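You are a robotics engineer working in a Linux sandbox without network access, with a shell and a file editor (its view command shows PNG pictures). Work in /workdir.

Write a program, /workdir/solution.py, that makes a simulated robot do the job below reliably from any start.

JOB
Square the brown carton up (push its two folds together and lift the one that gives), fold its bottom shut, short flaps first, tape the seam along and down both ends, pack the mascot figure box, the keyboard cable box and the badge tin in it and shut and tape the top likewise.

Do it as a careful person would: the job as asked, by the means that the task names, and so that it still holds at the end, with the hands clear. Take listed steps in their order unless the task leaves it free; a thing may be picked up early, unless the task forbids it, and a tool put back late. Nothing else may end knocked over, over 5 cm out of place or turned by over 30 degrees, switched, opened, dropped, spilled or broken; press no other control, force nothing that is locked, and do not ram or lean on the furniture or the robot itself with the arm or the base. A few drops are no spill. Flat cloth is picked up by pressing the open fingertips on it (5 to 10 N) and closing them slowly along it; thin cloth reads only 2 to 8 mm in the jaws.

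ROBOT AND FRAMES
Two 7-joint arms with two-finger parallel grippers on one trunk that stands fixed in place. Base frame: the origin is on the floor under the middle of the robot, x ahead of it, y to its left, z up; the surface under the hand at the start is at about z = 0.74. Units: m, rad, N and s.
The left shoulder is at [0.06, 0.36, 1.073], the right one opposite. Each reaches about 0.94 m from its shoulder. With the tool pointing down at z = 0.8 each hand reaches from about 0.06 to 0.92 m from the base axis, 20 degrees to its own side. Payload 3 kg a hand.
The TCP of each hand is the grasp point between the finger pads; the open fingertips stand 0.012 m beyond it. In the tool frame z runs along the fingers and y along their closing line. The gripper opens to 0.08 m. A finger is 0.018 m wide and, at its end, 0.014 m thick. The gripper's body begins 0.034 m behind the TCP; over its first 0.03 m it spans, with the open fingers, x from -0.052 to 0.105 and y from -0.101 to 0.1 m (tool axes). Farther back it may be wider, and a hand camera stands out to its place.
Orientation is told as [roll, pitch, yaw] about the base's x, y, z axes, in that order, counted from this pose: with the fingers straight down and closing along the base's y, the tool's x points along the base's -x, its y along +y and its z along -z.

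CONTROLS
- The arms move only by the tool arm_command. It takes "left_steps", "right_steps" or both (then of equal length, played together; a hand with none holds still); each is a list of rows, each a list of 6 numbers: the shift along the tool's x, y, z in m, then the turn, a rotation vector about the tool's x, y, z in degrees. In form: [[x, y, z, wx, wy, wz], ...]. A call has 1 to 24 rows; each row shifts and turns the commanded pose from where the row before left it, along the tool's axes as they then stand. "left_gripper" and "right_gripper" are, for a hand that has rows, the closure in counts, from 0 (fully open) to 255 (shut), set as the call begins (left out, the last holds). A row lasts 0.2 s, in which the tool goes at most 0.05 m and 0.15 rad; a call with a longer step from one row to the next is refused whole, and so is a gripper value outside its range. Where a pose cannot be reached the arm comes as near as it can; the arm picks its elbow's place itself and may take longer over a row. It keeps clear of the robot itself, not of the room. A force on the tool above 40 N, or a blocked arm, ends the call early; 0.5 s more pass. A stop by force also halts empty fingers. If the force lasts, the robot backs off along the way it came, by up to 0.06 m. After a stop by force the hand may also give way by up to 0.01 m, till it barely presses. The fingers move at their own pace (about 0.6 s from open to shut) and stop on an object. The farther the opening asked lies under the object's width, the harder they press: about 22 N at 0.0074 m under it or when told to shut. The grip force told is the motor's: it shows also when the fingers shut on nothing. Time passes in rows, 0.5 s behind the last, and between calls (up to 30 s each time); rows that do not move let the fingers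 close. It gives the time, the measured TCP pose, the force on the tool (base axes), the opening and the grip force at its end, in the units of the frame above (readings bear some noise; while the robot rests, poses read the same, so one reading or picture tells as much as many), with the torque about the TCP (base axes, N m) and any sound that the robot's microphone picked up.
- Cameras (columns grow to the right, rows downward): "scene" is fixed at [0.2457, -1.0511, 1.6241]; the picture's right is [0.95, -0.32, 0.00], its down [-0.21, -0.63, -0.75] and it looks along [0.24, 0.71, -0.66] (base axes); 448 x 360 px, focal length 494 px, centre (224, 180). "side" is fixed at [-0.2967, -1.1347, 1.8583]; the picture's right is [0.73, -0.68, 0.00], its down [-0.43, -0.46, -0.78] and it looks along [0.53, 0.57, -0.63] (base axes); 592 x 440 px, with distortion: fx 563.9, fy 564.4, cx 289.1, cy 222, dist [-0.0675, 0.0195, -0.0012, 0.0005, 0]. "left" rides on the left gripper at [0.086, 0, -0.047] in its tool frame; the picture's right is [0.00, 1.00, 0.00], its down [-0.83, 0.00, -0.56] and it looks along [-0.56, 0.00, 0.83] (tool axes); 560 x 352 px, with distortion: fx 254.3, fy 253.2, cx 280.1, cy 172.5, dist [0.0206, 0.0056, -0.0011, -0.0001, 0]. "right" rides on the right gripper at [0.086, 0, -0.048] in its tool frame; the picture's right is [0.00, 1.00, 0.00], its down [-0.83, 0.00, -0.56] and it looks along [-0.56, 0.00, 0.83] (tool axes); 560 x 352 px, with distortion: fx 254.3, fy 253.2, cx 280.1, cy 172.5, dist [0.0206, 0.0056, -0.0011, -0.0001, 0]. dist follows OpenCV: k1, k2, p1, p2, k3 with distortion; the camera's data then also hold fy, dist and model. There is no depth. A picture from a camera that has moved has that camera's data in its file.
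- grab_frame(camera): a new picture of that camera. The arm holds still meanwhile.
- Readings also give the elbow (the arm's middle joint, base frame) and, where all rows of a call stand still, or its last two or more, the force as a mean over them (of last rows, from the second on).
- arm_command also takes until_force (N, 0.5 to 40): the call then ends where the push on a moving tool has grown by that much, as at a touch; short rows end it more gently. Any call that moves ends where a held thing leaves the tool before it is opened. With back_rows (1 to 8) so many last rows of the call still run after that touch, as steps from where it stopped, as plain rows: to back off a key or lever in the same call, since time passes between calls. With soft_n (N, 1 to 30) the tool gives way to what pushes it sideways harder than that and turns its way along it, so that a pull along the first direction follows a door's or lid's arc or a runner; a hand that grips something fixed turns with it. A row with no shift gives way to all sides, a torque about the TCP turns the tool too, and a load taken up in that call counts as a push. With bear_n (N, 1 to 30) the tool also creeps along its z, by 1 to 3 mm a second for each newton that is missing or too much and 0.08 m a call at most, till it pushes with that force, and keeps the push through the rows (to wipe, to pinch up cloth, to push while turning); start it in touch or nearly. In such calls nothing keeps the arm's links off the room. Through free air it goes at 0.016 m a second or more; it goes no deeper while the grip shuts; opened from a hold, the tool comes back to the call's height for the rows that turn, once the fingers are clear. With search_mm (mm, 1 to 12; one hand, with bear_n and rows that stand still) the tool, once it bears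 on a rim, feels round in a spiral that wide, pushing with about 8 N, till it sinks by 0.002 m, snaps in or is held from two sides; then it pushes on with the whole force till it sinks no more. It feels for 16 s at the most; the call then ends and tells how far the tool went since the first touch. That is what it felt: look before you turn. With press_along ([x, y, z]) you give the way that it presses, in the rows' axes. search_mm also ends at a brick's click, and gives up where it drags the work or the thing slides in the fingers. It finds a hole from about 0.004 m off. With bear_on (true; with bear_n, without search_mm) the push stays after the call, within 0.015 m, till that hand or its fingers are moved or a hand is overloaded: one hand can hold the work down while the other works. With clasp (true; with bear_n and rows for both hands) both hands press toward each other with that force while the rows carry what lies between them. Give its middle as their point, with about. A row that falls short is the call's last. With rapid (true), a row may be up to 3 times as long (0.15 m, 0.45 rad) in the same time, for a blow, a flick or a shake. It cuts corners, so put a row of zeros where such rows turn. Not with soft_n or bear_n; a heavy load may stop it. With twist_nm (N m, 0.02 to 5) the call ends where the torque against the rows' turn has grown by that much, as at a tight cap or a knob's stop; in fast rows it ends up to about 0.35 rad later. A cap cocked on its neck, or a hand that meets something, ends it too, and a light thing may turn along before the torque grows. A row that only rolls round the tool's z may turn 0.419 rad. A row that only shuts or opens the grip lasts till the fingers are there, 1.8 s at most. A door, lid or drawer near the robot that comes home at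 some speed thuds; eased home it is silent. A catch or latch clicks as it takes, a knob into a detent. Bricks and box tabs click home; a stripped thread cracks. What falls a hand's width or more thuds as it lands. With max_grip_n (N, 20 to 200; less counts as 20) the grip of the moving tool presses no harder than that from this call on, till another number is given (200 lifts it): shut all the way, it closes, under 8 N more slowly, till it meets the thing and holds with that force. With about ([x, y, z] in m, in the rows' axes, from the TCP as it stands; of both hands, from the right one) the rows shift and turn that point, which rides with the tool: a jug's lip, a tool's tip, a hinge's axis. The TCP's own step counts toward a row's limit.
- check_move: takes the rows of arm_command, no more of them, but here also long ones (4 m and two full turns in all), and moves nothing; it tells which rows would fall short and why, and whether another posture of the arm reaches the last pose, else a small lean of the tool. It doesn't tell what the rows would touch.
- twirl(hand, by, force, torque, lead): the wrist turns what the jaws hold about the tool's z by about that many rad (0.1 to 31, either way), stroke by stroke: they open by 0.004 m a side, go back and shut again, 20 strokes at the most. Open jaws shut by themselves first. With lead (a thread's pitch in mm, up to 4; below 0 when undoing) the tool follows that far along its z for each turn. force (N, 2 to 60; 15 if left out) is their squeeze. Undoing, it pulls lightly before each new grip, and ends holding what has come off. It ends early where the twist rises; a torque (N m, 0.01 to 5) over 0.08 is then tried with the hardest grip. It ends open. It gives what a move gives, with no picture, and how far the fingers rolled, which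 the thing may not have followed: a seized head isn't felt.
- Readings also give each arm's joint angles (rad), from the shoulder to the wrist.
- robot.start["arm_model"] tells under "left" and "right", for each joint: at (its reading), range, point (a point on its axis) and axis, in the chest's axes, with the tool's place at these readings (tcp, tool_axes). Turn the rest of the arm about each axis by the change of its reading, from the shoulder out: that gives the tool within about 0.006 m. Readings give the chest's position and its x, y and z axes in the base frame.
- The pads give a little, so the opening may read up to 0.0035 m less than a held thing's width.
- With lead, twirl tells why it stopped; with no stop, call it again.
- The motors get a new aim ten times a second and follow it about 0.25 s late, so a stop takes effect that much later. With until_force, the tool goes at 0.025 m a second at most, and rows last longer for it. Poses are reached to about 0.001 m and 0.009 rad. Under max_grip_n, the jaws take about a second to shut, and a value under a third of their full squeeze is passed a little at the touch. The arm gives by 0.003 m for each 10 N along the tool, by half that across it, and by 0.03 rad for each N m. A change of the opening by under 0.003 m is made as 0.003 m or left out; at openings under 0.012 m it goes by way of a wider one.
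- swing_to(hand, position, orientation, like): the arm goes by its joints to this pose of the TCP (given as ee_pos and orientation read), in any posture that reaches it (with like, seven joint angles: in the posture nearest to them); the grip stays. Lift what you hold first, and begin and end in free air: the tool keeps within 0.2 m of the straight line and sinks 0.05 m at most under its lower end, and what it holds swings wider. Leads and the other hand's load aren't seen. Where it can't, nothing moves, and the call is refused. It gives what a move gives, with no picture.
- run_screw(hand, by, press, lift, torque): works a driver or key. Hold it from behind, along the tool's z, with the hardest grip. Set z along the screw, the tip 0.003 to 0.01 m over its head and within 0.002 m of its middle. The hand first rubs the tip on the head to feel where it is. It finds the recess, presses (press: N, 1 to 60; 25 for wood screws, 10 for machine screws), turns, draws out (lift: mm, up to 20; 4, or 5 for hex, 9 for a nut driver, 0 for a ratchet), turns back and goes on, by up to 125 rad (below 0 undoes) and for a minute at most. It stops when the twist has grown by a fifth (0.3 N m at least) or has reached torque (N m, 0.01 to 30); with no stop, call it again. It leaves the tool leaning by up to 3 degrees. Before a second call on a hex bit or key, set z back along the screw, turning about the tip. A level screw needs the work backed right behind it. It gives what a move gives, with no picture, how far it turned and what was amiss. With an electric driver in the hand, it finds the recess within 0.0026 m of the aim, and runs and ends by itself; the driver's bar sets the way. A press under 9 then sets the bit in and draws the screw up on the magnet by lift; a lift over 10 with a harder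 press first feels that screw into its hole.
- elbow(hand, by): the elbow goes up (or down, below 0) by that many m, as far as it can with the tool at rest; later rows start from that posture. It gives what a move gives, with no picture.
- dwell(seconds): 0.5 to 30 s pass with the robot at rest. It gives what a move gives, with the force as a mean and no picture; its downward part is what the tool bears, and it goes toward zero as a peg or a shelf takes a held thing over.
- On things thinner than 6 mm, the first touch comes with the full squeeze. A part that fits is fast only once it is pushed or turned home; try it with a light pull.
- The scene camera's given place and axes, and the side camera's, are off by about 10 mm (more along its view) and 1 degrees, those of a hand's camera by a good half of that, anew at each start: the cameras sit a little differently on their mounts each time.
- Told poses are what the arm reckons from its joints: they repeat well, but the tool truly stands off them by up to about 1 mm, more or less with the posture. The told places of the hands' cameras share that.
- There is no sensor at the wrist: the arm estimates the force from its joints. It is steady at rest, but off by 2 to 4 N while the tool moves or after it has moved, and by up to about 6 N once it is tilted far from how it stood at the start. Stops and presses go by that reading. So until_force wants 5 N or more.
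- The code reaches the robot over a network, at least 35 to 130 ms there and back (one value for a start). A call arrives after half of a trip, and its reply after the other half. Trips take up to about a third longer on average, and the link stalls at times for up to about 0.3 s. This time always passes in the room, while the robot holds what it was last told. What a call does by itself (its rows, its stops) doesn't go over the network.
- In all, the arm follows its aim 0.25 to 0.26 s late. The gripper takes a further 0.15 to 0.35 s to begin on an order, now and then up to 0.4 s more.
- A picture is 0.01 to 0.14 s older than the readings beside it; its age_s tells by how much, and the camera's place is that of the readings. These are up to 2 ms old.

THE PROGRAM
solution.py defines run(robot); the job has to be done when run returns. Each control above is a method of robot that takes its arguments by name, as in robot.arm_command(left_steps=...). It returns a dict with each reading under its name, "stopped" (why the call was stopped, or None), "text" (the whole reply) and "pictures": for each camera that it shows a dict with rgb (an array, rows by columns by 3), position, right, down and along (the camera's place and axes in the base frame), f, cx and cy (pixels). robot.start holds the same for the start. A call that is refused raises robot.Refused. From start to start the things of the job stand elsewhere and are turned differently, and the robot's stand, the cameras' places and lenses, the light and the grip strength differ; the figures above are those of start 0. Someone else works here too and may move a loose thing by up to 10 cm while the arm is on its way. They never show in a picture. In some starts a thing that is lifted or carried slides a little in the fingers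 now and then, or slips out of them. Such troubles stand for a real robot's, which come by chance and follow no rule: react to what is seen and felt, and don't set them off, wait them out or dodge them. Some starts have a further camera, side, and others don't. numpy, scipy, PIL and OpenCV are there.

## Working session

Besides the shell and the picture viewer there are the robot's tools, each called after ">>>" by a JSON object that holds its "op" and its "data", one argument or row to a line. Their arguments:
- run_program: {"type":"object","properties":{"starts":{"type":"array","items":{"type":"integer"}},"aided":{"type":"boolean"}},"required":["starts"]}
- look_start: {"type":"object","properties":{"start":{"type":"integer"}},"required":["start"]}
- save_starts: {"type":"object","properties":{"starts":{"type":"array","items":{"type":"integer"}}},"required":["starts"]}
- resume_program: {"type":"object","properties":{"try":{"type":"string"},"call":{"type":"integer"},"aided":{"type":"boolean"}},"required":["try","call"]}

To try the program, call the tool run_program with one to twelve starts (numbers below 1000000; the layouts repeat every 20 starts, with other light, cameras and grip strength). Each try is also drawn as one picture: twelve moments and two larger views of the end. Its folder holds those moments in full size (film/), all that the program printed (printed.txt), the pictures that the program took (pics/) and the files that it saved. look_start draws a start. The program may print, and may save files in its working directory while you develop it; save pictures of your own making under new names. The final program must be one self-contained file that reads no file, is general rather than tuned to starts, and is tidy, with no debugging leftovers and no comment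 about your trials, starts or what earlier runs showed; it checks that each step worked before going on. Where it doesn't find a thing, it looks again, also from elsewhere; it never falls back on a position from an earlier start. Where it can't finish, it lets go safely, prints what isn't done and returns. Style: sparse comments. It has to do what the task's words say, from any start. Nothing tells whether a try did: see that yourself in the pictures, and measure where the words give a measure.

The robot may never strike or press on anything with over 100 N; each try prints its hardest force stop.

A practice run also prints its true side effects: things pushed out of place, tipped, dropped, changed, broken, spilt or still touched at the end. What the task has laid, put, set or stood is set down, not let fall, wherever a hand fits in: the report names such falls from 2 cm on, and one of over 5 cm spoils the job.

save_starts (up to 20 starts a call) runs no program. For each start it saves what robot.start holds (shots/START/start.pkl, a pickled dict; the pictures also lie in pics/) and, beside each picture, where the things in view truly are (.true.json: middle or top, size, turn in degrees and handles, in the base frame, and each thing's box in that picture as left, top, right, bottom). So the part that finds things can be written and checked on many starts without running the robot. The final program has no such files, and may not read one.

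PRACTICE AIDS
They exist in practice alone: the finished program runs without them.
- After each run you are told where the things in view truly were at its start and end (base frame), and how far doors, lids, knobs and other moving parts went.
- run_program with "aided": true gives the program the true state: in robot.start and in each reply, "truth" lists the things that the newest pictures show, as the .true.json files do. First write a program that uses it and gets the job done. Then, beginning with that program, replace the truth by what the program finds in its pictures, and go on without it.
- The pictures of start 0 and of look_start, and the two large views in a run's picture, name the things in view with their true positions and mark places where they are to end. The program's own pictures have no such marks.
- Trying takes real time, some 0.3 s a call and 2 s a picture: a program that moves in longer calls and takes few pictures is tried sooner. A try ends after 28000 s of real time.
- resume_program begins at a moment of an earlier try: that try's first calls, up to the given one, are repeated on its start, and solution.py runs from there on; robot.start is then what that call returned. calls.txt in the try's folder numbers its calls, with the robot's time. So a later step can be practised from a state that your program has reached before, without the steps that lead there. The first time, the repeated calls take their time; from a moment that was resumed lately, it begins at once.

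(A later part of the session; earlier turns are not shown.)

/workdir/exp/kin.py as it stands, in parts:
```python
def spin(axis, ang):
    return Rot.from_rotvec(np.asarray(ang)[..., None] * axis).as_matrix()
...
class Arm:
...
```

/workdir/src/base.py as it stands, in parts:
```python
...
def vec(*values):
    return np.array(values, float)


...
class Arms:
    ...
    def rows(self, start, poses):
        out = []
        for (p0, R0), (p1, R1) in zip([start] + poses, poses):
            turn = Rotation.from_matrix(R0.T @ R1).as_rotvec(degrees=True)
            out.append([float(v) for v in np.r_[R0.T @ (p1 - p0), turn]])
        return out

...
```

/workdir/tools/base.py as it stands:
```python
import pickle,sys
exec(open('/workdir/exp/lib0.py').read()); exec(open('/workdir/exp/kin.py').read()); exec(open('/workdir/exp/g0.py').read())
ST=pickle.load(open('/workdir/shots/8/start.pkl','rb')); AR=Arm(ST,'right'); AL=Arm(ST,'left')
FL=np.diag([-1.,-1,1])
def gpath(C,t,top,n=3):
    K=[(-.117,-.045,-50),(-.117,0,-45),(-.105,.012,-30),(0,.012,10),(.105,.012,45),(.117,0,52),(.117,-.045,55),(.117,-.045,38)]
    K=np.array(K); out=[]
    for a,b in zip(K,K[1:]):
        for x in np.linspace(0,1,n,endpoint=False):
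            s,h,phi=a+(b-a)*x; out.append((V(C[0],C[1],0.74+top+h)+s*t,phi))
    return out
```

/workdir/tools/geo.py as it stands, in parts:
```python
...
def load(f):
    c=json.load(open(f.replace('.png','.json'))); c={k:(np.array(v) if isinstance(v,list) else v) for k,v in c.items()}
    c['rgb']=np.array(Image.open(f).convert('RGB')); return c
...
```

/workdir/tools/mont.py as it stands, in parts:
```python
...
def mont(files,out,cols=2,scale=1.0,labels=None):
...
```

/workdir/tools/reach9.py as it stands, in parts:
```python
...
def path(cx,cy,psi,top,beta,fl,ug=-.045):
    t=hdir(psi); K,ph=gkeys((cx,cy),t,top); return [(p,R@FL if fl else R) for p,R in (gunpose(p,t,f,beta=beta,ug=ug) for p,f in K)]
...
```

```bash
cd /workdir; cat exp/kin.py; cat tools/env.py; cat exp/t2.py; cat tools/mock.py
```

```text
def spin(axis, ang):
    return Rot.from_rotvec(np.asarray(ang)[..., None] * axis).as_matrix()
def turn_between(w, u, v):
    return np.arctan2(np.cross(u, v) @ w, (u * v).sum(-1) - (u @ w) * (v @ w))
def two_turns(w1, w2, u, v, sign):
    """Angles about w1 and w2 that take u to v (w2 first)."""
    k, n = w1 @ w2, np.cross(w1, w2)
    a = (k * (u @ w2) - v @ w1) / (k * k - 1); b = (k * (v @ w1) - u @ w2) / (k * k - 1)
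    g = ((u * u).sum(-1) - a * a - b * b - 2 * a * b * k) / (n @ n)
    m = a[:, None] * w1 + b[:, None] * w2 + sign * np.sqrt(np.abs(g))[:, None] * n
    return turn_between(w1, m, v), turn_between(w2, u, m), g >= 0
class Arm:
    def __init__(s, start, hand):
        m = start['arm_model'][hand]
        C = np.array(start['chest axes'], float).T; o = np.array(start['chest position'], float)
        s.at = np.array(m['at']); s.lo, s.hi = np.array(m['range']).T
        s.pt = np.array(m['point']) @ C.T + o
        s.ax = np.array([unit(C @ a) for a in np.array(m['axis'])])
        s.tcp = C @ m['tcp'] + o
        s.R = Rot.from_matrix(C @ np.array(m['tool_axes']).T).as_matrix()
    def fk(s, q):
        R, t, pts = np.eye(3), np.zeros(3), []
        for i, d in enumerate(q - s.at):
            pts.append(R @ s.pt[i] + t)
            R = R @ spin(s.ax[i], d)
            t = pts[-1] - R @ s.pt[i]
        return R @ s.tcp + t, R @ s.R, np.array(pts)
    def margin(s, q): return np.minimum(q - s.lo, s.hi - q)
    def postures(s, p, R, n=230):
        """All joint solutions within the limits, sampled over the last joint."""
        ax, S, E, W, F = s.ax, s.pt[1], s.pt[3], s.pt[5], s.pt[6]
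        d7 = np.linspace(s.lo[6], s.hi[6], n) - s.at[6]
        Rt = R @ s.R.T
        G = Rt @ spin(ax[6], -d7)
        Wn = p + Rt @ (F - s.tcp) + G @ (W - F)
        u, v = (x - ax[3] * (x @ ax[3]) for x in (W - E, S - E))
        c = (u @ u + v @ v - ((Wn - S) ** 2).sum(-1)) / (2 * np.linalg.norm(u) * np.linalg.norm(v))
        mid = turn_between(ax[3], u, v)
        d4 = mid + np.sign(-mid) * np.arccos(np.clip(c, -1, 1))
        R4 = spin(ax[3], d4); out = []
        for s1 in (1, -1):
            d5, d6, ok = two_turns(ax[4], ax[5], np.einsum('nji,nj->ni', G, S - Wn), (S - E) @ R4 + E - W, s1)
            M = G @ (R4 @ spin(ax[4], d5) @ spin(ax[5], d6)).transpose(0, 2, 1)
            for s2 in (1, -1):
                d1, d2, ok2 = two_turns(ax[0], ax[1], np.tile(ax[2], (n, 1)), M @ ax[2], s2)
                N = (spin(ax[0], d1) @ spin(ax[1], d2)).transpose(0, 2, 1) @ M
                d3 = turn_between(ax[2], np.tile(ax[3], (n, 1)), N @ ax[3])
                q = np.column_stack([d1, d2, d3, d4, d5, d6, d7]) + s.at
                mid7 = (s.lo + s.hi) / 2
                q = (q - mid7 + np.pi) % (2 * np.pi) - np.pi + mid7
                out.append(q[ok & ok2 & (np.abs(c) <= 1) & (s.margin(q).min(1) >= 0)])
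        return np.vstack(out)
    def route(s, poses, q0=None, jump=0.45):
        """The joint path along the poses that keeps farthest from the limits."""
        Q, back = [], []
        for k, (p, R) in enumerate(poses):
            q = s.postures(p, R)
            if not len(q): return -1 + k / len(poses), None
            m = s.margin(q).min(1)
            if k == 0: score = m if q0 is None else np.where(np.abs(q - q0).max(1) < jump, m, -9)
            else:
                D = np.abs(q[:, None] - Q[-1][None]).max(2)
                c = np.where(D < jump, score[None] - 0.01 * D, -9); back.append(c.argmax(1)); score = np.minimum(c.max(1), m)
            if score.max() < -1: return -1 + k / len(poses), None
            Q.append(q)
        i = score.argmax(); best = score[i]; path = [Q[-1][i]]
        for q, b in zip(Q[-2::-1], back[::-1]): i = b[i]; path.append(q[i])
        return best, np.array(path[::-1])
import sys,pickle,json,glob; sys.path.insert(0,'tools')
exec(open('src/base.py').read()+open('src/shapes.py').read()+open('src/steps.py').read()); Rot=Rotation
exec(open('exp/kin.py').read()); np.set_printoptions(precision=2,suppress=True,linewidth=170)
ST=pickle.load(open('shots/15/start.pkl','rb')); ARM={h:Arm(ST,h) for h in HANDS}
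_lag=Arms.lag
Arms.lag=lambda s,h,p=None: _lag(s,h) if p is None else vec(0,0,.003)+.004*np.sign((s.aim[h][0]-JOB[0].box.at())@JOB[0].box.u)*JOB[0].box.u
def run(robot):
    J = Job(robot); JOB.append(J); A = J.arms; _take(robot.start)
    k = int(np.argmin([abs(robot.start['right_ee_pos'][0] - x) for x in IDS]))
    y = (-.24, -.19, -.14, -.09)[k]
    for x, psi, end in ((.51, 92, 'bottom'), (.51, 92, 'top'), (.57, 86, 'bottom'), (.57, 92, 'top')):
        J.box = Place(x, y, psi); note('TRY', J.box, end); r = 'ok'
        try:
            A.swing('left', (vec(.45, .3, 1.15), down(-30))); A.swing('right', (vec(.5, -.45, 1.15), down(0)))
            J.raise_gun(); A.move(left=on_seam(J.box, RIM[end], 0.04, 0)); J.lay_tape(end); J.lower_gun()
        except (Trouble, robot.Refused) as e:
            import traceback
            r = [f.lineno and f.line[:60] for f in traceback.extract_tb(e.__traceback__)][1:3], str(e)[:5], [str(v)[:110] for k, v in A.now.items() if 'reach' in k]; note('FAIL')
            try:
                A.move(left=(A.aim['left'][0] + .25 * Z + .2 * Y, down(-40)), must=False); A.move(right=shifted(A.aim['right'], .15 * Z), must=False); A.move(right=RAISING[::-1], must=False)
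            except Exception: pass
        note('RESULT', J.box, end, r)
IDS = [0.518, 0.509, 0.5746, 0.4788]
"""mock.py mainfile starts... : dry run, prints plan and least clearances per step"""
import sys,pickle,inspect; sys.path.insert(0,'tools')
import lay
exec(open('src/base.py').read()+open('src/shapes.py').read()+open('src/steps.py').read()+open(sys.argv[1]).read())
np.set_printoptions(precision=3,suppress=True,linewidth=170)
OUT=[];JOB=[]
def note(tag,*a):
    if tag in('home','stand','flip','slide','TROUBLE'): OUT.append(tag+' '+' '.join(f'({x.x:.2f},{x.y:.2f},{x.yaw:.0f})' if isinstance(x,Place) else f'{x*1e3:.0f}' if isinstance(x,(float,np.floating)) else str(x) for x in a))
def pic(*a): pass
def _take(*a): pass
class Eyes:
    def __init__(s,arms): pass
    def shoot(s,*h): return []
    def calibrate(s,v): pass
    def everything(s,v):
        T=lay.things(S); e=lay.edge(S); y0=T['purple lead']['centre'][1]-.345; P=lambda t:Place(*t['centre'][:2],t['yaw'])
        t=T['brown carton inside']; l=T.get('carton leaflet'); leaf=P(l) if l else Place(e+.505,y0-.22,-90)
        return Place(*t['top'][:2],t['yaw']).moved(.075,.045),P(T['red tape gun']),{n:(P(T[n]),sz,.006) for n,sz in ITEMS.items()},P(T['keyboard cable box']),leaf.moved(0,-.0965),e
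    def flat(s,v,g): return g
    def gun(s,v,g): return g
    def item(s,n,v,g): return g
    def box(s,v,g,st): return g
    def __getattr__(s,n): return lambda *a,**k: True
def stack():
    f=sys._getframe(1); o=[]
    while f:
        if hasattr(Job,f.f_code.co_name) and f.f_code.co_name!='run': o.append(f.f_code.co_name)
        f=f.f_back
    return o
class Robot:
    class Refused(Exception): pass
    def __init__(s):
        s.start=pickle.load(open(f'shots/{S}/start.pkl','rb')); s.o={k:v for k,v in s.start.items() if k!='pictures'}; s.o['stopped']=None; s.rows=0; s.calls=0; s.gaps={}
    def put(s,h,p,R):
        s.o[h+'_ee_pos']=list(p); s.o[h+'_orientation']=list(Rotation.from_matrix(R@DOWN).as_euler('xyz'))
        J=JOB[0]
        if J.gun:
            st=stack(); pts=hand_points((p,R))
            g=[distance(pts,[o]).min() for o in J.solids()]+[pts[:,2].min()-TABLE+.02]; i=int(np.argmin(g)); k=st[0] if st else '?'
            nm=(['handle','roll','nose','tray','leaf']+[n[:4] for n in J.items]+['table'])[i]
            if not(k in('tape','lay_tape') and i<3) and (k,nm) not in (('take_gun','handle'),('return_gun','handle')) and not (k=='pick' and nm==list(J.items)[0][:4]) and g[i]<s.gaps.get(k,(1,))[0]: s.gaps[k]=g[i],h[0]+':'+nm+(f'{p.round(2)}{R[2,0]:.2f}' if g[i]<0 else '')
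    def arm_command(s,**a):
        s.calls+=1
        for h in HANDS:
            p=vec(*s.o[h+'_ee_pos']); R=Rotation.from_euler('xyz',s.o[h+'_orientation']).as_matrix()@DOWN
            for r in a.get(h+'_steps',[]):
                assert np.linalg.norm(r[:3])<=.05 and np.radians(np.linalg.norm(r[3:]))<=.15
                p=p+R@r[:3]; R=R@Rotation.from_rotvec(r[3:],degrees=True).as_matrix(); s.put(h,p,R)
            if h+'_gripper' in a: s.o[h+'_width']=max(.08*(1-a[h+'_gripper']/255),{'take_gun':.022,'pick':.051}.get((stack()+[0])[0],0))
        s.rows+=max(len(a.get(h+'_steps',[])) for h in HANDS); return dict(s.o)
    def check_move(s,**a): return {}
    def swing_to(s,hand,position,orientation,like):
        s.put(hand,vec(*position),Rotation.from_euler('xyz',orientation).as_matrix()@DOWN); return dict(s.o)
MOCK=True
import collections
TRUTH=collections.defaultdict(lambda:dict(centre=[0,0,0],yaw=0,tilt=0))
_lag=Arms.lag
Arms.lag=lambda s,h,p=None: _lag(s,h) if p is None else vec(0,0,.003)+.004*np.sign((s.aim[h][0]-JOB[0].box.at())@JOB[0].box.u)*JOB[0].box.u
for S in map(int,sys.argv[2:] or range(20)):
    OUT.clear(); JOB.clear(); r=Robot(); run(r)
    print(S,f'{r.rows*.2+r.calls*.65:.0f}s',*OUT,'|',*[f'{k}={g*1e3:.0f}{n}' for k,(g,n) in r.gaps.items() if g<.012])
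```

```bash
cd /workdir; head -32 runs/059_start0/printed.txt; echo; cat runs/059_start1/printed.txt; python3 - <<'P'
import json,numpy as np
np.set_printoptions(precision=2,suppress=True,linewidth=170)
for l in open('runs/059_start1/rows.jsonl'):
    n,a,q0,q1,dt,r=json.loads(l)
    st=a.get('right_steps')
    print(n[:5],len(st) if st else a.get('by',''),'still' if st and np.abs(st).max()<0.002 else '',np.array(q1['right']),round(dt,1),[x[:60] for x in r])
P
```

```text
(-0.052, 0.031, -16, 1)
at F [-1.  0.  2.] w 49.9 G 0 centre [-0.2  0.4 28.6] M [ 0.11 -0.31 -0.02]
shut F [0. 0. 2.] w 21.8 G 22 centre [-0.1  0.2 28.7] M [ 0.04 -0.04 -0.02]
lift3 F [ 1.  1. -4.] w 21.8 G 22 centre [-0.6  0.4 21.4] M [-0.1   0.25 -0.15]
lift F [-0.  1. -4.] w 21.8 G 22 centre [-13.4   0.9  -4.5] M [ 0.17 -0.02 -0.2 ]
hung F [-0.  1. -6.] w 21.8 G 22 centre [-12.8   1.1  -3.4] M [-0.27  0.02  0.1 ]
free45 F [ 0.  1. -4.] w 21.8 G 22 centre [-11.7   1.8  -3.9] M [-0.28  0.    0.12]
0.758 F [ 0.  3. -5.] w 21.8 G 22 centre [-12.5   2.1  -4.1] M [-0.3   0.12  0.26]
0.754 F [ 0.  2. -3.] w 21.8 G 22 centre [-12.2   1.8  -4.2] M [-0.56  0.13  0.2 ]
0.75 F [ 0.  2. -2.] w 21.8 G 22 centre [-12.4   1.9  -3.5] M [-0.63  0.1   0.13]
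0.745 F [-1.  0. -4.] w 21.8 G 22 centre [-12.4   1.2  -3.7] M [-0.49  0.17 -0.13]
0.74 F [-1.  1. -3.] w 21.8 G 22 centre [-12.8   1.2  -4.2] M [-0.49  0.24 -0.1 ]
0.735 F [-1.  2. -3.] w 21.8 G 22 centre [-12.    1.5  -4.1] M [-0.25  0.08 -0.07]
off F [-1. -0. -6.] w 21.8 G 22 centre [-11.8   1.1  -3.9] M [-0.23  0.17 -0.18]
free-30 F [-1.  2. -4.] w 21.8 G 22 centre [-12.7   1.9  -3.4] M [-0.48 -0.2   0.  ]
0.758 F [-2.  1. -3.] w 21.8 G 22 centre [-12.5   2.   -3.5] M [-0.46  0.01  0.01]
0.754 F [-1.  1. -5.] w 21.8 G 22 centre [-12.4   2.2  -4. ] M [-0.43  0.04 -0.01]
0.75 F [-1.  2. -4.] w 21.8 G 22 centre [-12.6   1.1  -2.9] M [-0.35 -0.06 -0.12]
0.745 F [-1.  2. -5.] w 21.8 G 22 centre [-11.9   1.5  -2.9] M [-0.34 -0.17 -0.04]
0.74 F [-1.  2. -5.] w 21.8 G 22 centre [-12.8   1.9  -3.5] M [-0.32 -0.1  -0.05]
0.735 F [-2.  1. -5.] w 21.8 G 22 centre [-12.3   1.5  -3.6] M [-0.43 -0.19 -0.27]
off F [-1.  1. -6.] w 21.8 G 22 centre [-13.    1.9  -3. ] M [-0.25 -0.06 -0.12]
(-0.112, 0.034, 45, -1)
at F [-2.  1.  1.] w 49.9 G 0 centre [-0.2 -0.7 28.7] M [ 0.03 -0.43 -0.12]
shut F [-2.  1.  1.] w 21.8 G 22 centre [-0.2 -0.3 28.5] M [ 0.08 -0.35 -0.24]
lift3 F [-4.  0. -4.] w 21.8 G 22 centre [-0.2  1.3 24.1] M [-0.34  0.18 -0.13]
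lift F [-3.  0. -4.] w 21.8 G 22 centre [-0.9  0.5 16.2] M [-0.32  0.23 -0.08]
hung F [-2.  0. -2.] w 21.8 G 22 centre [ 0.3  1.3 16.1] M [-0.3  -0.05 -0.18]
free45 F [-0.  2. -4.] w 22.2 G 22 centre [ 0.6  0.5 16.6] M [-0.42  0.24 -0.02]
0.758 F [-1.  1.  1.] w 21.8 G 22 centre [ 0.5  2.2 16.4] M [-0.43 -0.45  0.09]
0.754 F [-4.  2.  4.] w 21.8 G 22 centre [-0.1  3.2 16.1] M [-0.45 -0.86 -0.15]
0.75 F [-4.  1.  6.] w 22.2 G 22 centre [-0.7  5.2 15.7] M [-0.49 -1.01 -0.09]

swing   [ 0.29 -0.03  0.14  2.33  0.01  0.85  0.42] 1.4 []
swing   [-0.22 -0.34  0.02  2.23  0.01  1.26 -0.2 ] 2.5 []
arm_c 1 still [-0.22 -0.35  0.02  2.23  0.01  1.26 -0.2 ] 1.5 []
arm_c 5 still [-0.22 -0.35  0.02  2.23  0.01  1.26 -0.2 ] 1.6 []
elbow -0.08  [ 1.13 -0.81 -1.    2.18 -0.67  1.5   0.36] 2.5 []
arm_c 1 still [ 1.13 -0.81 -1.01  2.18 -0.66  1.5   0.36] 0.8 []
arm_c 5 still [ 1.13 -0.81 -1.01  2.18 -0.66  1.5   0.36] 1.6 []
arm_c 20 still [ 1.13 -0.81 -1.01  2.18 -0.66  1.5   0.36] 4.7 []
arm_c 6 still [ 1.13 -0.81 -1.    2.18 -0.66  1.5   0.36] 1.8 []
arm_c 6 still [ 1.13 -0.81 -1.    2.18 -0.66  1.5   0.36] 1.8 []
arm_c 6 still [ 1.13 -0.81 -1.    2.18 -0.66  1.5   0.36] 1.8 []
arm_c 6 still [ 1.13 -0.81 -1.    2.18 -0.66  1.5   0.36] 1.8 []
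arm_c 1  [ 1.15 -0.85 -1.01  2.19 -0.69  1.52  0.26] 0.8 []
arm_c 1  [ 1.16 -0.87 -1.01  2.19 -0.7   1.53  0.16] 0.8 []
arm_c 1  [ 1.16 -0.9  -1.01  2.19 -0.72  1.55  0.05] 0.8 []
arm_c 1  [ 1.18 -0.93 -1.01  2.19 -0.75  1.57 -0.04] 0.8 []
arm_c 1  [ 1.19 -0.96 -1.    2.2  -0.76  1.59 -0.15] 0.9 []
arm_c 1  [ 1.21 -0.99 -1.    2.2  -0.79  1.61 -0.25] 0.9 []
arm_c 1  [ 1.21 -1.01 -1.    2.2  -0.8   1.63 -0.35] 0.8 []
arm_c 1  [ 1.22 -1.03 -1.    2.2  -0.81  1.64 -0.46] 0.8 []
arm_c 1  [ 1.24 -1.07 -1.    2.21 -0.84  1.67 -0.56] 0.8 []
arm_c 1  [ 1.25 -1.05 -0.98  2.2  -0.88  1.69 -0.64] 0.8 []
arm_c 1  [ 1.26 -1.03 -0.98  2.2  -0.92  1.7  -0.71] 0.9 []
arm_c 1  [ 1.28 -1.02 -0.96  2.21 -0.97  1.72 -0.78] 0.8 []
arm_c 1  [ 1.29 -1.   -0.95  2.22 -1.02  1.73 -0.86] 0.8 []
arm_c 1  [ 1.3  -1.   -0.94  2.23 -1.08  1.74 -0.93] 0.8 []
arm_c 1  [ 1.3  -0.99 -0.93  2.25 -1.13  1.74 -1.  ] 0.8 []
arm_c 1  [ 1.29 -0.99 -0.92  2.28 -1.18  1.72 -1.08] 0.8 []
arm_c 1  [ 1.3  -0.99 -0.91  2.3  -1.25  1.72 -1.15] 0.8 []
arm_c 1  [ 1.28 -1.   -0.9   2.33 -1.31  1.7  -1.24] 0.8 []
arm_c 1  [ 1.28 -1.01 -0.89  2.37 -1.38  1.69 -1.31] 0.8 []
arm_c 1  [ 1.27 -1.02 -0.88  2.39 -1.43  1.66 -1.39] 0.8 []
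arm_c 1  [ 1.26 -1.03 -0.87  2.43 -1.5   1.64 -1.47] 0.9 []
arm_c 1  [ 1.24 -1.02 -0.85  2.46 -1.58  1.62 -1.45] 0.8 []
arm_c 1  [ 1.24 -1.01 -0.84  2.5  -1.67  1.6  -1.42] 0.8 []
arm_c 1  [ 1.22 -0.98 -0.83  2.53 -1.75  1.58 -1.41] 0.8 []
arm_c 1  [ 1.2  -0.96 -0.81  2.57 -1.84  1.56 -1.38] 0.8 []
arm_c 1  [ 1.2  -0.95 -0.81  2.6  -1.94  1.56 -1.35] 0.8 []
arm_c 1  [ 1.19 -0.92 -0.81  2.62 -2.03  1.55 -1.31] 0.8 []
arm_c 1  [ 1.17 -0.95 -0.81  2.67 -2.13  1.51 -1.27] 0.8 []
arm_c 1  [ 1.14 -0.98 -0.81  2.72 -2.23  1.47 -1.21] 0.8 []
arm_c 1  [ 1.12 -1.   -0.81  2.77 -2.35  1.44 -1.15] 0.8 []
arm_c 1  [ 1.1  -1.   -0.82  2.8  -2.46  1.41 -1.08] 0.8 []
arm_c 1  [ 1.09 -1.02 -0.84  2.84 -2.58  1.39 -1.02] 0.9 []
arm_c 1  [ 1.05 -1.   -0.84  2.86 -2.7   1.36 -0.92] 0.8 []
elbow -0.06  [ 1.2  -1.18 -0.99  2.88 -2.81  1.45 -1.1 ] 1.1 []
elbow -0.06  [ 1.25 -1.26 -1.04  2.88 -2.85  1.48 -1.18] 1.0 ['row 1']
elbow -0.06  [ 1.25 -1.26 -1.04  2.88 -2.85  1.48 -1.18] 0.9 ['row 1']
arm_c 10 still [ 1.25 -1.26 -1.04  2.88 -2.85  1.48 -1.18] 2.6 []
swing   [-0.92 -1.1   0.96  2.66 -2.59  0.46  0.47] 4.3 []
arm_c 10 still [-0.92 -1.1   0.96  2.66 -2.59  0.46  0.47] 2.6 []
arm_c 6 still [-0.92 -1.1   0.96  2.66 -2.59  0.46  0.47] 1.8 []
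arm_c 6 still [-0.92 -1.1   0.96  2.66 -2.59  0.46  0.47] 1.8 []
arm_c 6 still [-0.92 -1.1   0.96  2.66 -2.59  0.46  0.47] 1.8 []
elbow -0.06  [-1.05 -1.28  1.07  2.62 -2.73  0.36  0.79] 1.2 []
elbow -0.06  [-1.12 -1.4   1.13  2.6  -2.85  0.31  1.04] 1.2 []
arm_c 1  [-1.08 -1.36  1.15  2.67 -2.8   0.39  1.01] 0.8 []
arm_c 1  [-1.03 -1.29  1.16  2.73 -2.74  0.48  0.97] 0.8 []
arm_c 1  [-1.02 -1.25  1.19  2.79 -2.72  0.56  1.02] 0.8 []
arm_c 1  [-1.01 -1.22  1.23  2.85 -2.7   0.66  1.07] 0.8 []
arm_c 1  [-1.03 -1.18  1.3   2.88 -2.62  0.71  1.11] 0.8 []
arm_c 1  [-1.07 -1.13  1.37  2.9  -2.54  0.78  1.15] 0.8 []
arm_c 1  [-1.12 -1.07  1.46  2.91 -2.48  0.85  1.2 ] 0.9 []
arm_c 1  [-1.2  -1.01  1.55  2.91 -2.41  0.93  1.26] 0.8 []
arm_c 1  [-1.29 -0.95  1.67  2.9  -2.36  1.01  1.33] 0.8 []
arm_c 1  [-1.38 -1.05  1.81  2.88 -2.29  0.98  1.5 ] 1.1 []
arm_c 1  [-1.3  -1.04  1.71  2.88 -2.33  0.93  1.46] 0.8 []
arm_c 1  [-1.23 -1.04  1.62  2.89 -2.36  0.87  1.42] 0.8 []
arm_c 1  [-1.17 -1.06  1.54  2.88 -2.39  0.81  1.4 ] 0.8 []
arm_c 1  [-1.1  -1.12  1.49  2.87 -2.39  0.75  1.28] 0.8 []
arm_c 1  [-1.06 -1.19  1.46  2.85 -2.41  0.68  1.19] 0.9 []
arm_c 1  [-1.02 -1.25  1.43  2.83 -2.43  0.63  1.09] 0.8 []
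arm_c 1  [-0.99 -1.3   1.43  2.79 -2.4   0.56  1.  ] 0.8 []
arm_c 1  [-0.98 -1.35  1.43  2.74 -2.39  0.5   0.92] 0.8 []
arm_c 1  [-0.96 -1.4   1.42  2.7  -2.38  0.44  0.84] 0.9 []
arm_c 1  [-0.95 -1.43  1.43  2.65 -2.33  0.4   0.73] 0.8 []
arm_c 1  [-0.94 -1.42  1.42  2.61 -2.27  0.38  0.58] 0.8 []
arm_c 1  [-0.94 -1.44  1.42  2.56 -2.22  0.35  0.47] 0.8 []
arm_c 1  [-0.94 -1.42  1.42  2.52 -2.15  0.34  0.32] 0.8 []
arm_c 1  [-0.94 -1.42  1.43  2.47 -2.12  0.32  0.21] 1.1 []
arm_c 1  [-0.95 -1.42  1.43  2.42 -2.05  0.31  0.07] 0.8 []
arm_c 1  [-0.97 -1.45  1.42  2.36 -1.99  0.26 -0.04] 0.8 []
arm_c 1  [-0.98 -1.42  1.43  2.31 -1.93  0.27 -0.21] 0.8 []
```

```bash
cd /workdir
ls runs/059_start0/pics | head -40; cat tools/last.py; cat tools/mont.py; ls runs | tr '\n' ' '
```

```text
000_left.json
000_left.png
000_right.json
000_right.png
000_scene.json
000_scene.png
000_side.json
000_side.png
006_side.json
006_side.png
011_side.json
011_side.png
013_side.json
013_side.png
016_side.json
016_side.png
024_side.json
024_side.png
027_side.json
027_side.png
036_side.json
036_side.png
044_side.json
044_side.png
050_side.json
050_side.png
055_side.json
055_side.png
057_side.json
057_side.png
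060_side.json
060_side.png
068_side.json
068_side.png
071_side.json
071_side.png
079_side.json
079_side.png
088_side.json
088_side.png
import sys,glob,os; sys.path.insert(0,'tools')
from mont import mont
from PIL import Image
# last.py n cols scale [filter] [run]
n,cols,sc=int(sys.argv[1]),int(sys.argv[2]),float(sys.argv[3]); flt=sys.argv[4] if len(sys.argv)>4 else ''
run=sorted(glob.glob('runs/'+(sys.argv[5] if len(sys.argv)>5 else '')+'*'))[-1]
fs=sorted(f for f in glob.glob(run+'/pics/*.png') if flt in os.path.basename(f))[-n:]
ims=[Image.open(f).convert('RGB').rotate(180) if ('left' in f or 'right' in f) else Image.open(f).convert('RGB') for f in fs]
mont(ims,'v/a.png',cols,sc,[f.split('/')[-1] for f in fs])
import sys
from PIL import Image, ImageDraw
def mont(files,out,cols=2,scale=1.0,labels=None):
    ims=[Image.open(f).convert('RGB') if isinstance(f,str) else f for f in files]
    ims=[i.resize((int(i.width*scale),int(i.height*scale)),Image.LANCZOS) for i in ims]
    w=max(i.width for i in ims);h=max(i.height for i in ims)
    rows=(len(ims)+cols-1)//cols
    M=Image.new('RGB',(w*cols,h*rows))
    for k,i in enumerate(ims):
        if labels:
            d=ImageDraw.Draw(i); d.rectangle([0,0,7*len(labels[k])+4,12],fill=(0,0,0)); d.text((2,0),labels[k],fill=(255,255,0))
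        M.paste(i,((k%cols)*w,(k//cols)*h))
    M.save(out)
if __name__=='__main__':
    out=sys.argv[1];cols=int(sys.argv[2]);sc=float(sys.argv[3]);fs=sys.argv[4:]
    mont(fs,out,cols,sc,['/'.join(f.split('/')[-3:]) for f in fs])
002_start0 003_start8 004_start8 005_start8 006_start8 007_start8 008_start8 009_start8 010_start8 011_start8 012_start8 013_start8 014_start8 015_start8 016_start8 017_start8 018_start8 019_start8 020_start8 021_start8 022_start8 023_start8 024_start8 025_start8 026_start8 027_start8 028_start8 029_start8 030_start8 031_start8 032_start8 033_start8 034_start8 035_start8 036_start8 037_start8 038_start8 039_start8 040_start8 041_start8 042_start8 043_start8 044_start8 045_start8 046_start8 047_start0 047_start1 047_start2 047_start3 048_start10 048_start11 048_start4 048_start5 048_start6 048_start7 048_start8 048_start9 049_start12 049_start13 049_start14 049_start15 049_start16 049_start17 049_start18 049_start19 050_start12 051_start0 051_start15 052_start0 053_start0 053_start15 054_start0 054_start15 055_start1 055_start15 055_start18 056_start1 056_start15 057_start1 058_start1 058_start11 058_start14 058_start6 059_start0 059_start1 
```

```bash
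cd /workdir; python3 - <<'P'
import sys; sys.path.insert(0,'tools')
from mont import mont
from PIL import Image
fs=[f'runs/059_start0/pics/{n:03d}_side.png' for n in (6,11,13,50,55,57)]
mont([Image.open(f).convert('RGB').crop((200,40,520,340)) for f in fs],'v/a.png',3,1.4,[f[-12:] for f in fs])
P
cat runs/029_start8/printed.txt | cut -c1-150 | head -30; cat runs/035_start8/printed.txt | cut -c1-130 | head -40
```

```text
press [-2.5 -1.9  7.5] [1.3 5.3 5.3] 
    C [0.345, -0.122, 0.866] -110.0 90 backB=90 backW=91 frontB=90 frontT=1 leftB=90 leftW=89 rightB=90 rightT=-0 rightW=89
left off [-1.4 -2.8  0.6] [-0.4  3.6  4.4] 
    C [0.345, -0.122, 0.866] -110.0 90 backB=90 backW=91 frontB=90 frontT=1 leftB=90 leftW=89 rightB=90 rightT=-0 rightW=89
[look] t=164.9 
    l [0.3512 0.0055 0.9105] err [-1.   0.4 -2.8] F [-1.5 -2.3 -0.1]
    r [ 0.4624 -0.0214  1.1054] err [-0.2  1.4  1.5] F [0.5 1.6 6. ]
mid [-1.8 -1.5 -0.1] [2.  5.  9.4] 
    C [0.344, -0.122, 0.866] -110.0 90 backB=90 backW=91 frontB=90 frontT=1 leftB=90 leftT=0 leftW=89 rightB=90 rightT=-0 rightW=89
    gun in tool: centre [-43.  17.  -2.] handle [50. -0. -3.] yaw 71.0 tilt 90 w 0.0218 G 38.3 M [-0.26 -0.26  0.32]
SHORT ["row 4 (row 4: the arm would meet the robot's body; short by 0.019 m and 0.0 rad)"]
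0 [-68.  -0.   9.] dR [ 0.  -0.9  0.5] F [-3. -0.  6.] C [ -1. -78. -53.] -110.0 
mid [38. -0. 10.] dR [-0.1  0.3  0.4] F [-6.  0. 10.] C [ -1. -78. -53.] -110.0 rip, rip
edge [92.  0. 10.] dR [0.1 0.7 0.3] F [-4.  0.  3.] C [ -1. -78. -53.] -110.0 rip
corner [118.   1.  -2.] dR [-0.1 -0.1  0.2] F [-2.  2. -2.] C [ -1. -81. -53.] -110.0 
down [117.   0. -40.] dR [-0.2  0.   0.1] F [-2. -2. -3.] C [ -3. -80. -53.] -109.0 
down [117.   1. -75.] dR [-0.2 -0.1  0.1] F [-2.  1. -2.] C [ -3. -80. -53.] -109.0 
52 [116.   1. -75.] dR [-0.1  0.2  0.1] F [-1.  1. -5.] C [ -4. -80. -53.] -109.0 
46 [116.  -0. -75.] dR [-0.2  0.1  0.5] F [-1.  1. -4.] C [ -4. -80. -53.] -109.0 
40 [116.   1. -75.] dR [0.1 0.1 0.5] F [-3.  1. -4.] C [ -8. -80. -53.] -109.0 
34 [115.   1. -74.] dR [-0.1  0.2  0.3] F [-0. -0. -4.] C [-15. -80. -53.] -108.0 
off [150.   1. -76.] dR [-0.1 -0.2  0.2] F [-7. -0. -2.] C [-15. -80. -53.] -108.0 snap
    C [0.347, -0.108, 0.866] -108.0 90 backB=90 backW=91 frontB=90 frontT=1 leftB=90 leftT=0 leftW=89 rightB=90 rightT=-0 rightW=8
away [198.  52.  29.] dR [0.1 0.2 0.4] F [-0. -0. -3.] C [-15. -80. -53.] -108.0 
    gun in tool: centre [-45.  16. 277.] handle [ 48.  -2. 277.] yaw 0.0 tilt 0 w 0.0518 G 0.1 M [-0.32  0.39  0.01]
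    C [0.347, -0.108, 0.866] -108.0 90 backB=90 backT=1 backW=91 frontB=90 frontT=1 leftB=90 leftT=0 leftW=89 rightB=90 rightT=-0 
[] t=201.7 
    l [0.3908 0.1107 0.978 ] err [ 0.5 -0.9 -0.3] F [-2.6 -1.2 -1.3] q [-1.01 -1.06  2.02  3.02 -2.73  2.03  1.05]
    r [ 0.4693 -0.5084  1.0463] err [ 1.3  1.6 -0.7] F [ 0.6  0.6 -1.5] q [-0.66 -0.32  0.3   2.47  0.11  0.99 -0.44]
```

View /workdir/v/a.png

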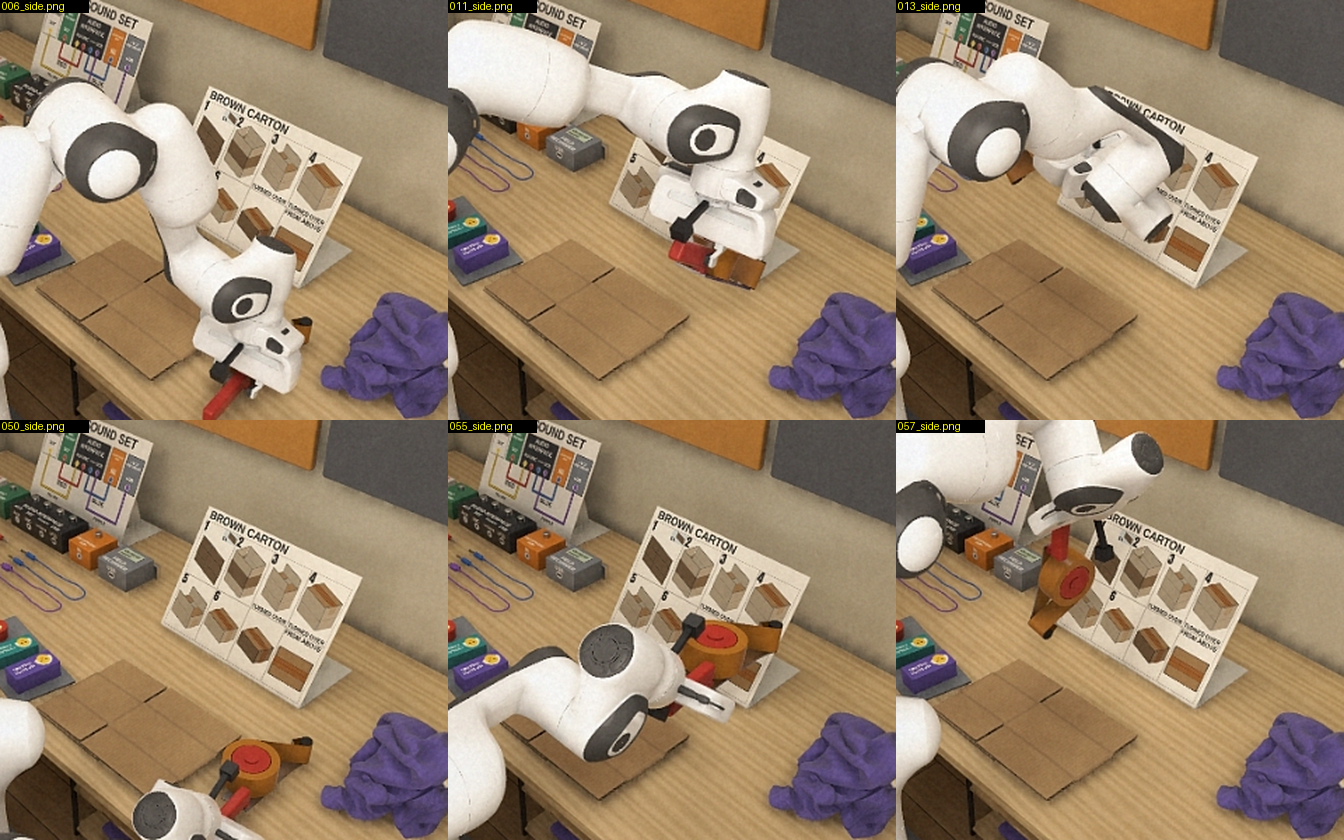

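```bash
cd /workdir; cat > tools/ik1.py <<'P'
exec(open('tools/env.py').read())
ST1=pickle.load(open('shots/1/start.pkl','rb')); A=Arm(ST1,'right')
def jac(A,q):
    R,t=np.eye(3),np.zeros(3); P=[];W=[]
    for i,d in enumerate(q-A.at):
        p=R@A.pt[i]+t; W.append(R@A.ax[i]); P.append(p); R=R@spin(A.ax[i],d); t=p-R@A.pt[i]
    tcp=R@A.tcp+t; W=np.array(W); P=np.array(P)
    return np.vstack([np.cross(W,tcp-P).T,W.T]),tcp,R@A.R,P
if __name__=='__main__':
  for l in open('runs/059_start1/rows.jsonl'):
    n,a,q0,q1,dt,r=json.loads(l); st=a.get('right_steps')
    if not st or len(st)!=1 or np.abs(st).max()<.002: continue
    q0=np.array(q0['right']); q1=np.array(q1['right']); qm=(q0+q1)/2
    J,*_=jac(A,qm); N=np.linalg.svd(J)[2][-1]; N*=np.sign(N[0])
    print(qm,'dq',round(np.linalg.norm(q1-q0),3),'null',round(N@(q1-q0),3),N, 'to0',round(-N@(qm-vec(0,0,0,2.2,0,1,0)),2))
P
python3 tools/ik1.py; cat tools/base.py | head -20; python3 - <<'P'
exec(open('/workdir/tools/env.py').read())
print(ARM['right'].pt, ARM['right'].at, ARM['right'].ax)
P
```

```text
[ 1.14 -0.83 -1.01  2.18 -0.68  1.51  0.31] dq 0.112 null 0.016 [ 0.48 -0.53 -0.14 -0.06 -0.44  0.36  0.37] to0 -1.73
[ 1.15 -0.86 -1.01  2.19 -0.7   1.53  0.21] dq 0.11 null -0.011 [ 0.47 -0.54 -0.13 -0.06 -0.44  0.37  0.37] to0 -1.71
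[ 1.16 -0.88 -1.01  2.19 -0.71  1.54  0.11] dq 0.112 null -0.01 [ 0.46 -0.54 -0.11 -0.06 -0.44  0.38  0.36] to0 -1.69
[ 1.17 -0.91 -1.01  2.19 -0.74  1.56  0.  ] dq 0.11 null 0.018 [ 0.46 -0.55 -0.1  -0.07 -0.43  0.4   0.36] to0 -1.68
[ 1.19 -0.95 -1.01  2.2  -0.76  1.58 -0.1 ] dq 0.111 null -0.01 [ 0.45 -0.55 -0.08 -0.07 -0.43  0.41  0.36] to0 -1.67
[ 1.2  -0.97 -1.    2.2  -0.78  1.6  -0.2 ] dq 0.11 null 0.011 [ 0.45 -0.56 -0.06 -0.07 -0.42  0.42  0.35] to0 -1.65
[ 1.21 -1.   -1.    2.2  -0.79  1.62 -0.3 ] dq 0.112 null -0.012 [ 0.45 -0.56 -0.05 -0.07 -0.42  0.43  0.35] to0 -1.64
[ 1.22 -1.02 -1.    2.2  -0.81  1.64 -0.41] dq 0.11 null -0.007 [ 0.44 -0.56 -0.04 -0.07 -0.41  0.44  0.35] to0 -1.62
[ 1.23 -1.05 -1.    2.21 -0.82  1.66 -0.51] dq 0.112 null 0.015 [ 0.44 -0.57 -0.02 -0.07 -0.41  0.45  0.34] to0 -1.61
[ 1.24 -1.06 -0.99  2.21 -0.86  1.68 -0.6 ] dq 0.098 null -0.009 [ 0.44 -0.56 -0.02 -0.07 -0.4   0.46  0.33] to0 -1.62
[ 1.26 -1.04 -0.98  2.2  -0.9   1.7  -0.67] dq 0.088 null -0.005 [ 0.45 -0.56 -0.03 -0.07 -0.39  0.47  0.31] to0 -1.65
[ 1.27 -1.03 -0.97  2.21 -0.95  1.71 -0.75] dq 0.096 null 0.014 [ 0.46 -0.55 -0.04 -0.06 -0.38  0.49  0.29] to0 -1.68
[ 1.29 -1.01 -0.96  2.21 -1.    1.73 -0.82] dq 0.097 null -0.008 [ 0.47 -0.55 -0.05 -0.06 -0.38  0.51  0.27] to0 -1.72
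[ 1.29 -1.   -0.95  2.23 -1.05  1.73 -0.9 ] dq 0.091 null 0.011 [ 0.48 -0.54 -0.05 -0.06 -0.37  0.52  0.25] to0 -1.76
[ 1.3  -1.   -0.94  2.24 -1.1   1.74 -0.97] dq 0.094 null -0.007 [ 0.49 -0.54 -0.07 -0.05 -0.37  0.53  0.23] to0 -1.8
[ 1.3  -0.99 -0.93  2.27 -1.16  1.73 -1.04] dq 0.1 null -0.008 [ 0.49 -0.53 -0.08 -0.05 -0.36  0.54  0.2 ] to0 -1.84
[ 1.29 -0.99 -0.91  2.29 -1.22  1.72 -1.12] dq 0.101 null 0.014 [ 0.5  -0.52 -0.09 -0.04 -0.36  0.56  0.17] to0 -1.89
[ 1.29 -1.   -0.9   2.32 -1.28  1.71 -1.19] dq 0.109 null -0.01 [ 0.5  -0.52 -0.1  -0.04 -0.35  0.57  0.14] to0 -1.93
[ 1.28 -1.01 -0.89  2.35 -1.34  1.7  -1.27] dq 0.111 null 0.013 [ 0.5  -0.52 -0.1  -0.03 -0.35  0.58  0.11] to0 -1.98
[ 1.28 -1.02 -0.88  2.38 -1.4   1.68 -1.35] dq 0.102 null -0.01 [ 0.51 -0.51 -0.11 -0.02 -0.34  0.59  0.08] to0 -2.03
[ 1.26 -1.03 -0.88  2.41 -1.47  1.65 -1.43] dq 0.117 null 0.009 [ 0.5  -0.51 -0.12 -0.01 -0.34  0.59  0.05] to0 -2.07
[ 1.25 -1.03 -0.86  2.45 -1.54  1.63 -1.46] dq 0.095 null -0.009 [ 0.51 -0.51 -0.14 -0.   -0.33  0.59  0.02] to0 -2.14
[ 1.24 -1.01 -0.85  2.48 -1.62  1.61 -1.44] dq 0.107 null 0.011 [ 0.52 -0.5  -0.17  0.01 -0.32  0.59 -0.03] to0 -2.21
[ 1.23 -1.   -0.83  2.52 -1.71  1.59 -1.41] dq 0.093 null -0.01 [ 0.52 -0.49 -0.19  0.02 -0.31  0.58 -0.07] to0 -2.28
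[ 1.21 -0.97 -0.82  2.55 -1.79  1.57 -1.39] dq 0.113 null -0.009 [ 0.53 -0.48 -0.23  0.03 -0.3   0.57 -0.11] to0 -2.34
[ 1.2  -0.96 -0.81  2.58 -1.89  1.56 -1.36] dq 0.106 null 0.019 [ 0.53 -0.48 -0.26  0.04 -0.3   0.55 -0.15] to0 -2.41
[ 1.19 -0.94 -0.81  2.61 -1.99  1.55 -1.33] dq 0.106 null -0.013 [ 0.54 -0.47 -0.29  0.05 -0.3   0.53 -0.2 ] to0 -2.47
[ 1.18 -0.94 -0.81  2.65 -2.08  1.53 -1.29] dq 0.136 null 0.014 [ 0.53 -0.47 -0.31  0.05 -0.29  0.51 -0.24] to0 -2.52
[ 1.15 -0.97 -0.81  2.7  -2.18  1.49 -1.24] dq 0.136 null -0.012 [ 0.52 -0.47 -0.33  0.06 -0.28  0.48 -0.29] to0 -2.56
[ 1.13 -0.99 -0.81  2.75 -2.29  1.46 -1.18] dq 0.149 null 0.006 [ 0.51 -0.47 -0.36  0.06 -0.28  0.45 -0.34] to0 -2.6
[ 1.11 -1.   -0.82  2.79 -2.41  1.43 -1.12] dq 0.14 null -0.011 [ 0.49 -0.47 -0.38  0.06 -0.27  0.4  -0.38] to0 -2.63
[ 1.09 -1.01 -0.83  2.82 -2.52  1.4  -1.05] dq 0.145 null 0.014 [ 0.48 -0.47 -0.41  0.06 -0.27  0.35 -0.42] to0 -2.66
[ 1.07 -1.01 -0.84  2.85 -2.64  1.38 -0.97] dq 0.161 null -0.052 [ 0.47 -0.47 -0.44  0.06 -0.27  0.29 -0.46] to0 -2.65
[-1.1  -1.38  1.14  2.63 -2.83  0.35  1.03] dq 0.135 null 0.079 [ 0.2   0.38 -0.2   0.06  0.38  0.13 -0.78] to0 2.91
[-1.05 -1.32  1.15  2.7  -2.77  0.43  0.99] dq 0.16 null 0.11 [ 0.22  0.44 -0.24  0.07  0.31  0.18 -0.75] to0 2.76
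[-1.02 -1.27  1.17  2.76 -2.73  0.52  0.99] dq 0.124 null -0.0 [ 0.24  0.48 -0.28  0.07  0.23  0.21 -0.72] to0 2.61
[-1.01 -1.24  1.21  2.82 -2.71  0.61  1.05] dq 0.132 null -0.003 [ 0.24  0.52 -0.32  0.07  0.16  0.24 -0.69] to0 2.48
[-1.02 -1.2   1.26  2.86 -2.66  0.68  1.09] dq 0.136 null -0.003 [ 0.22  0.56 -0.34  0.08  0.1   0.28 -0.66] to0 2.34
[-1.05 -1.15  1.33  2.89 -2.58  0.74  1.13] dq 0.15 null -0.0 [ 0.19  0.59 -0.34  0.08  0.05  0.33 -0.62] to0 2.18
[-1.1  -1.1   1.41  2.9  -2.51  0.81  1.18] dq 0.158 null 0.003 [ 0.15  0.63 -0.32  0.09 -0.    0.38 -0.58] to0 1.98
[-1.16 -1.04  1.51  2.91 -2.45  0.89  1.23] dq 0.18 null 0.0 [ 0.09  0.66 -0.29  0.09 -0.05  0.42 -0.54] to0 1.73
[-1.25 -0.98  1.61  2.91 -2.39  0.97  1.29] dq 0.198 null 0.016 [ 0.    0.69 -0.23  0.09 -0.1   0.46 -0.5 ] to0 1.4
[-1.34 -1.    1.74  2.89 -2.33  1.    1.41] dq 0.274 null 0.189 [ 0.1  -0.7   0.15 -0.09  0.12 -0.49  0.47] to0 -1.14
[-1.34 -1.05  1.76  2.88 -2.31  0.96  1.48] dq 0.147 null -0.009 [ 0.12 -0.69  0.14 -0.09  0.1  -0.5   0.47] to0 -1.22
[-1.27 -1.04  1.67  2.89 -2.35  0.9   1.44] dq 0.138 null -0.011 [ 0.04 -0.69  0.19 -0.09  0.07 -0.48  0.5 ] to0 -1.51
[-1.2  -1.05  1.58  2.89 -2.38  0.84  1.41] dq 0.129 null -0.01 [ 0.03  0.67 -0.23  0.09 -0.03  0.46 -0.52] to0 1.78
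[-1.13 -1.09  1.52  2.88 -2.39  0.78  1.34] dq 0.167 null 0.015 [ 0.08  0.66 -0.25  0.09  0.01  0.44 -0.54] to0 1.96
[-1.08 -1.15  1.48  2.86 -2.4   0.71  1.23] dq 0.149 null -0.018 [ 0.1   0.64 -0.25  0.1   0.05  0.43 -0.57] to0 2.09
[-1.04 -1.22  1.45  2.84 -2.42  0.65  1.14] dq 0.139 null 0.015 [ 0.12  0.62 -0.24  0.1   0.09  0.41 -0.6 ] to0 2.21
[-1.01 -1.27  1.43  2.81 -2.41  0.59  1.05] dq 0.133 null -0.008 [ 0.12  0.61 -0.22  0.1   0.13  0.4  -0.61] to0 2.28
[-0.98 -1.33  1.43  2.76 -2.39  0.53  0.96] dq 0.128 null -0.001 [ 0.12  0.59 -0.19  0.11  0.18  0.4  -0.63] to0 2.33
[-0.97 -1.38  1.42  2.72 -2.38  0.47  0.88] dq 0.12 null 0.0 [ 0.12  0.57 -0.16  0.11  0.22  0.39 -0.65] to0 2.37
[-0.96 -1.41  1.42  2.67 -2.35  0.42  0.78] dq 0.139 null 0.053 [ 0.12  0.56 -0.12  0.12  0.25  0.39 -0.65] to0 2.34
[-0.95 -1.42  1.42  2.63 -2.3   0.39  0.66] dq 0.16 null 0.098 [ 0.12  0.57 -0.09  0.12  0.25  0.41 -0.64] to0 2.24
[-0.94 -1.43  1.42  2.59 -2.25  0.37  0.53] dq 0.137 null 0.053 [ 0.12  0.57 -0.06  0.13  0.24  0.43 -0.63] to0 2.12
[-0.94 -1.43  1.42  2.54 -2.19  0.35  0.39] dq 0.174 null 0.107 [ 0.12  0.59 -0.03  0.13  0.22  0.45 -0.61] to0 1.97
[-0.94 -1.42  1.42  2.5  -2.14  0.33  0.27] dq 0.12 null 0.051 [ 0.12  0.6   0.    0.13  0.2   0.48 -0.58] to0 1.83
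[-0.94 -1.42  1.43  2.45 -2.09  0.32  0.14] dq 0.168 null 0.083 [ 0.12  0.62  0.04  0.13  0.17  0.5  -0.56] to0 1.68
[-0.96 -1.43  1.43  2.39 -2.02  0.29  0.01] dq 0.156 null 0.012 [ 0.12  0.63  0.08  0.12  0.14  0.52 -0.53] to0 1.54
[-0.97 -1.44  1.43  2.33 -1.96  0.27 -0.12] dq 0.186 null 0.1 [ 0.12  0.65  0.12  0.12  0.08  0.55 -0.48] to0 1.36
import pickle,sys
exec(open('/workdir/exp/lib0.py').read()); exec(open('/workdir/exp/kin.py').read()); exec(open('/workdir/exp/g0.py').read())
ST=pickle.load(open('/workdir/shots/8/start.pkl','rb')); AR=Arm(ST,'right'); AL=Arm(ST,'left')
FL=np.diag([-1.,-1,1])
def gpath(C,t,top,n=3):
    K=[(-.117,-.045,-50),(-.117,0,-45),(-.105,.012,-30),(0,.012,10),(.105,.012,45),(.117,0,52),(.117,-.045,55),(.117,-.045,38)]
    K=np.array(K); out=[]
    for a,b in zip(K,K[1:]):
        for x in np.linspace(0,1,n,endpoint=False):
            s,h,phi=a+(b-a)*x; out.append((V(C[0],C[1],0.74+top+h)+s*t,phi))
    return out
[[ 0.06 -0.36  1.07]
 [ 0.06 -0.36  1.07]
 [-0.01 -0.35  1.38]
 [ 0.07 -0.36  1.4 ]
 [ 0.43 -0.39  1.23]
 [ 0.43 -0.39  1.23]
 [ 0.51 -0.4   1.13]] [-0.08 -0.22 -0.01  2.43 -0.    0.93 -0.09] [[ 0.    0.    1.  ]
 [ 0.08  1.    0.  ]
 [-0.22  0.02  0.98]
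 [ 0.09  1.    0.  ]
 [ 0.8  -0.07 -0.6 ]
 [ 0.09  1.   -0.  ]
 [-0.   -0.   -1.  ]]
```

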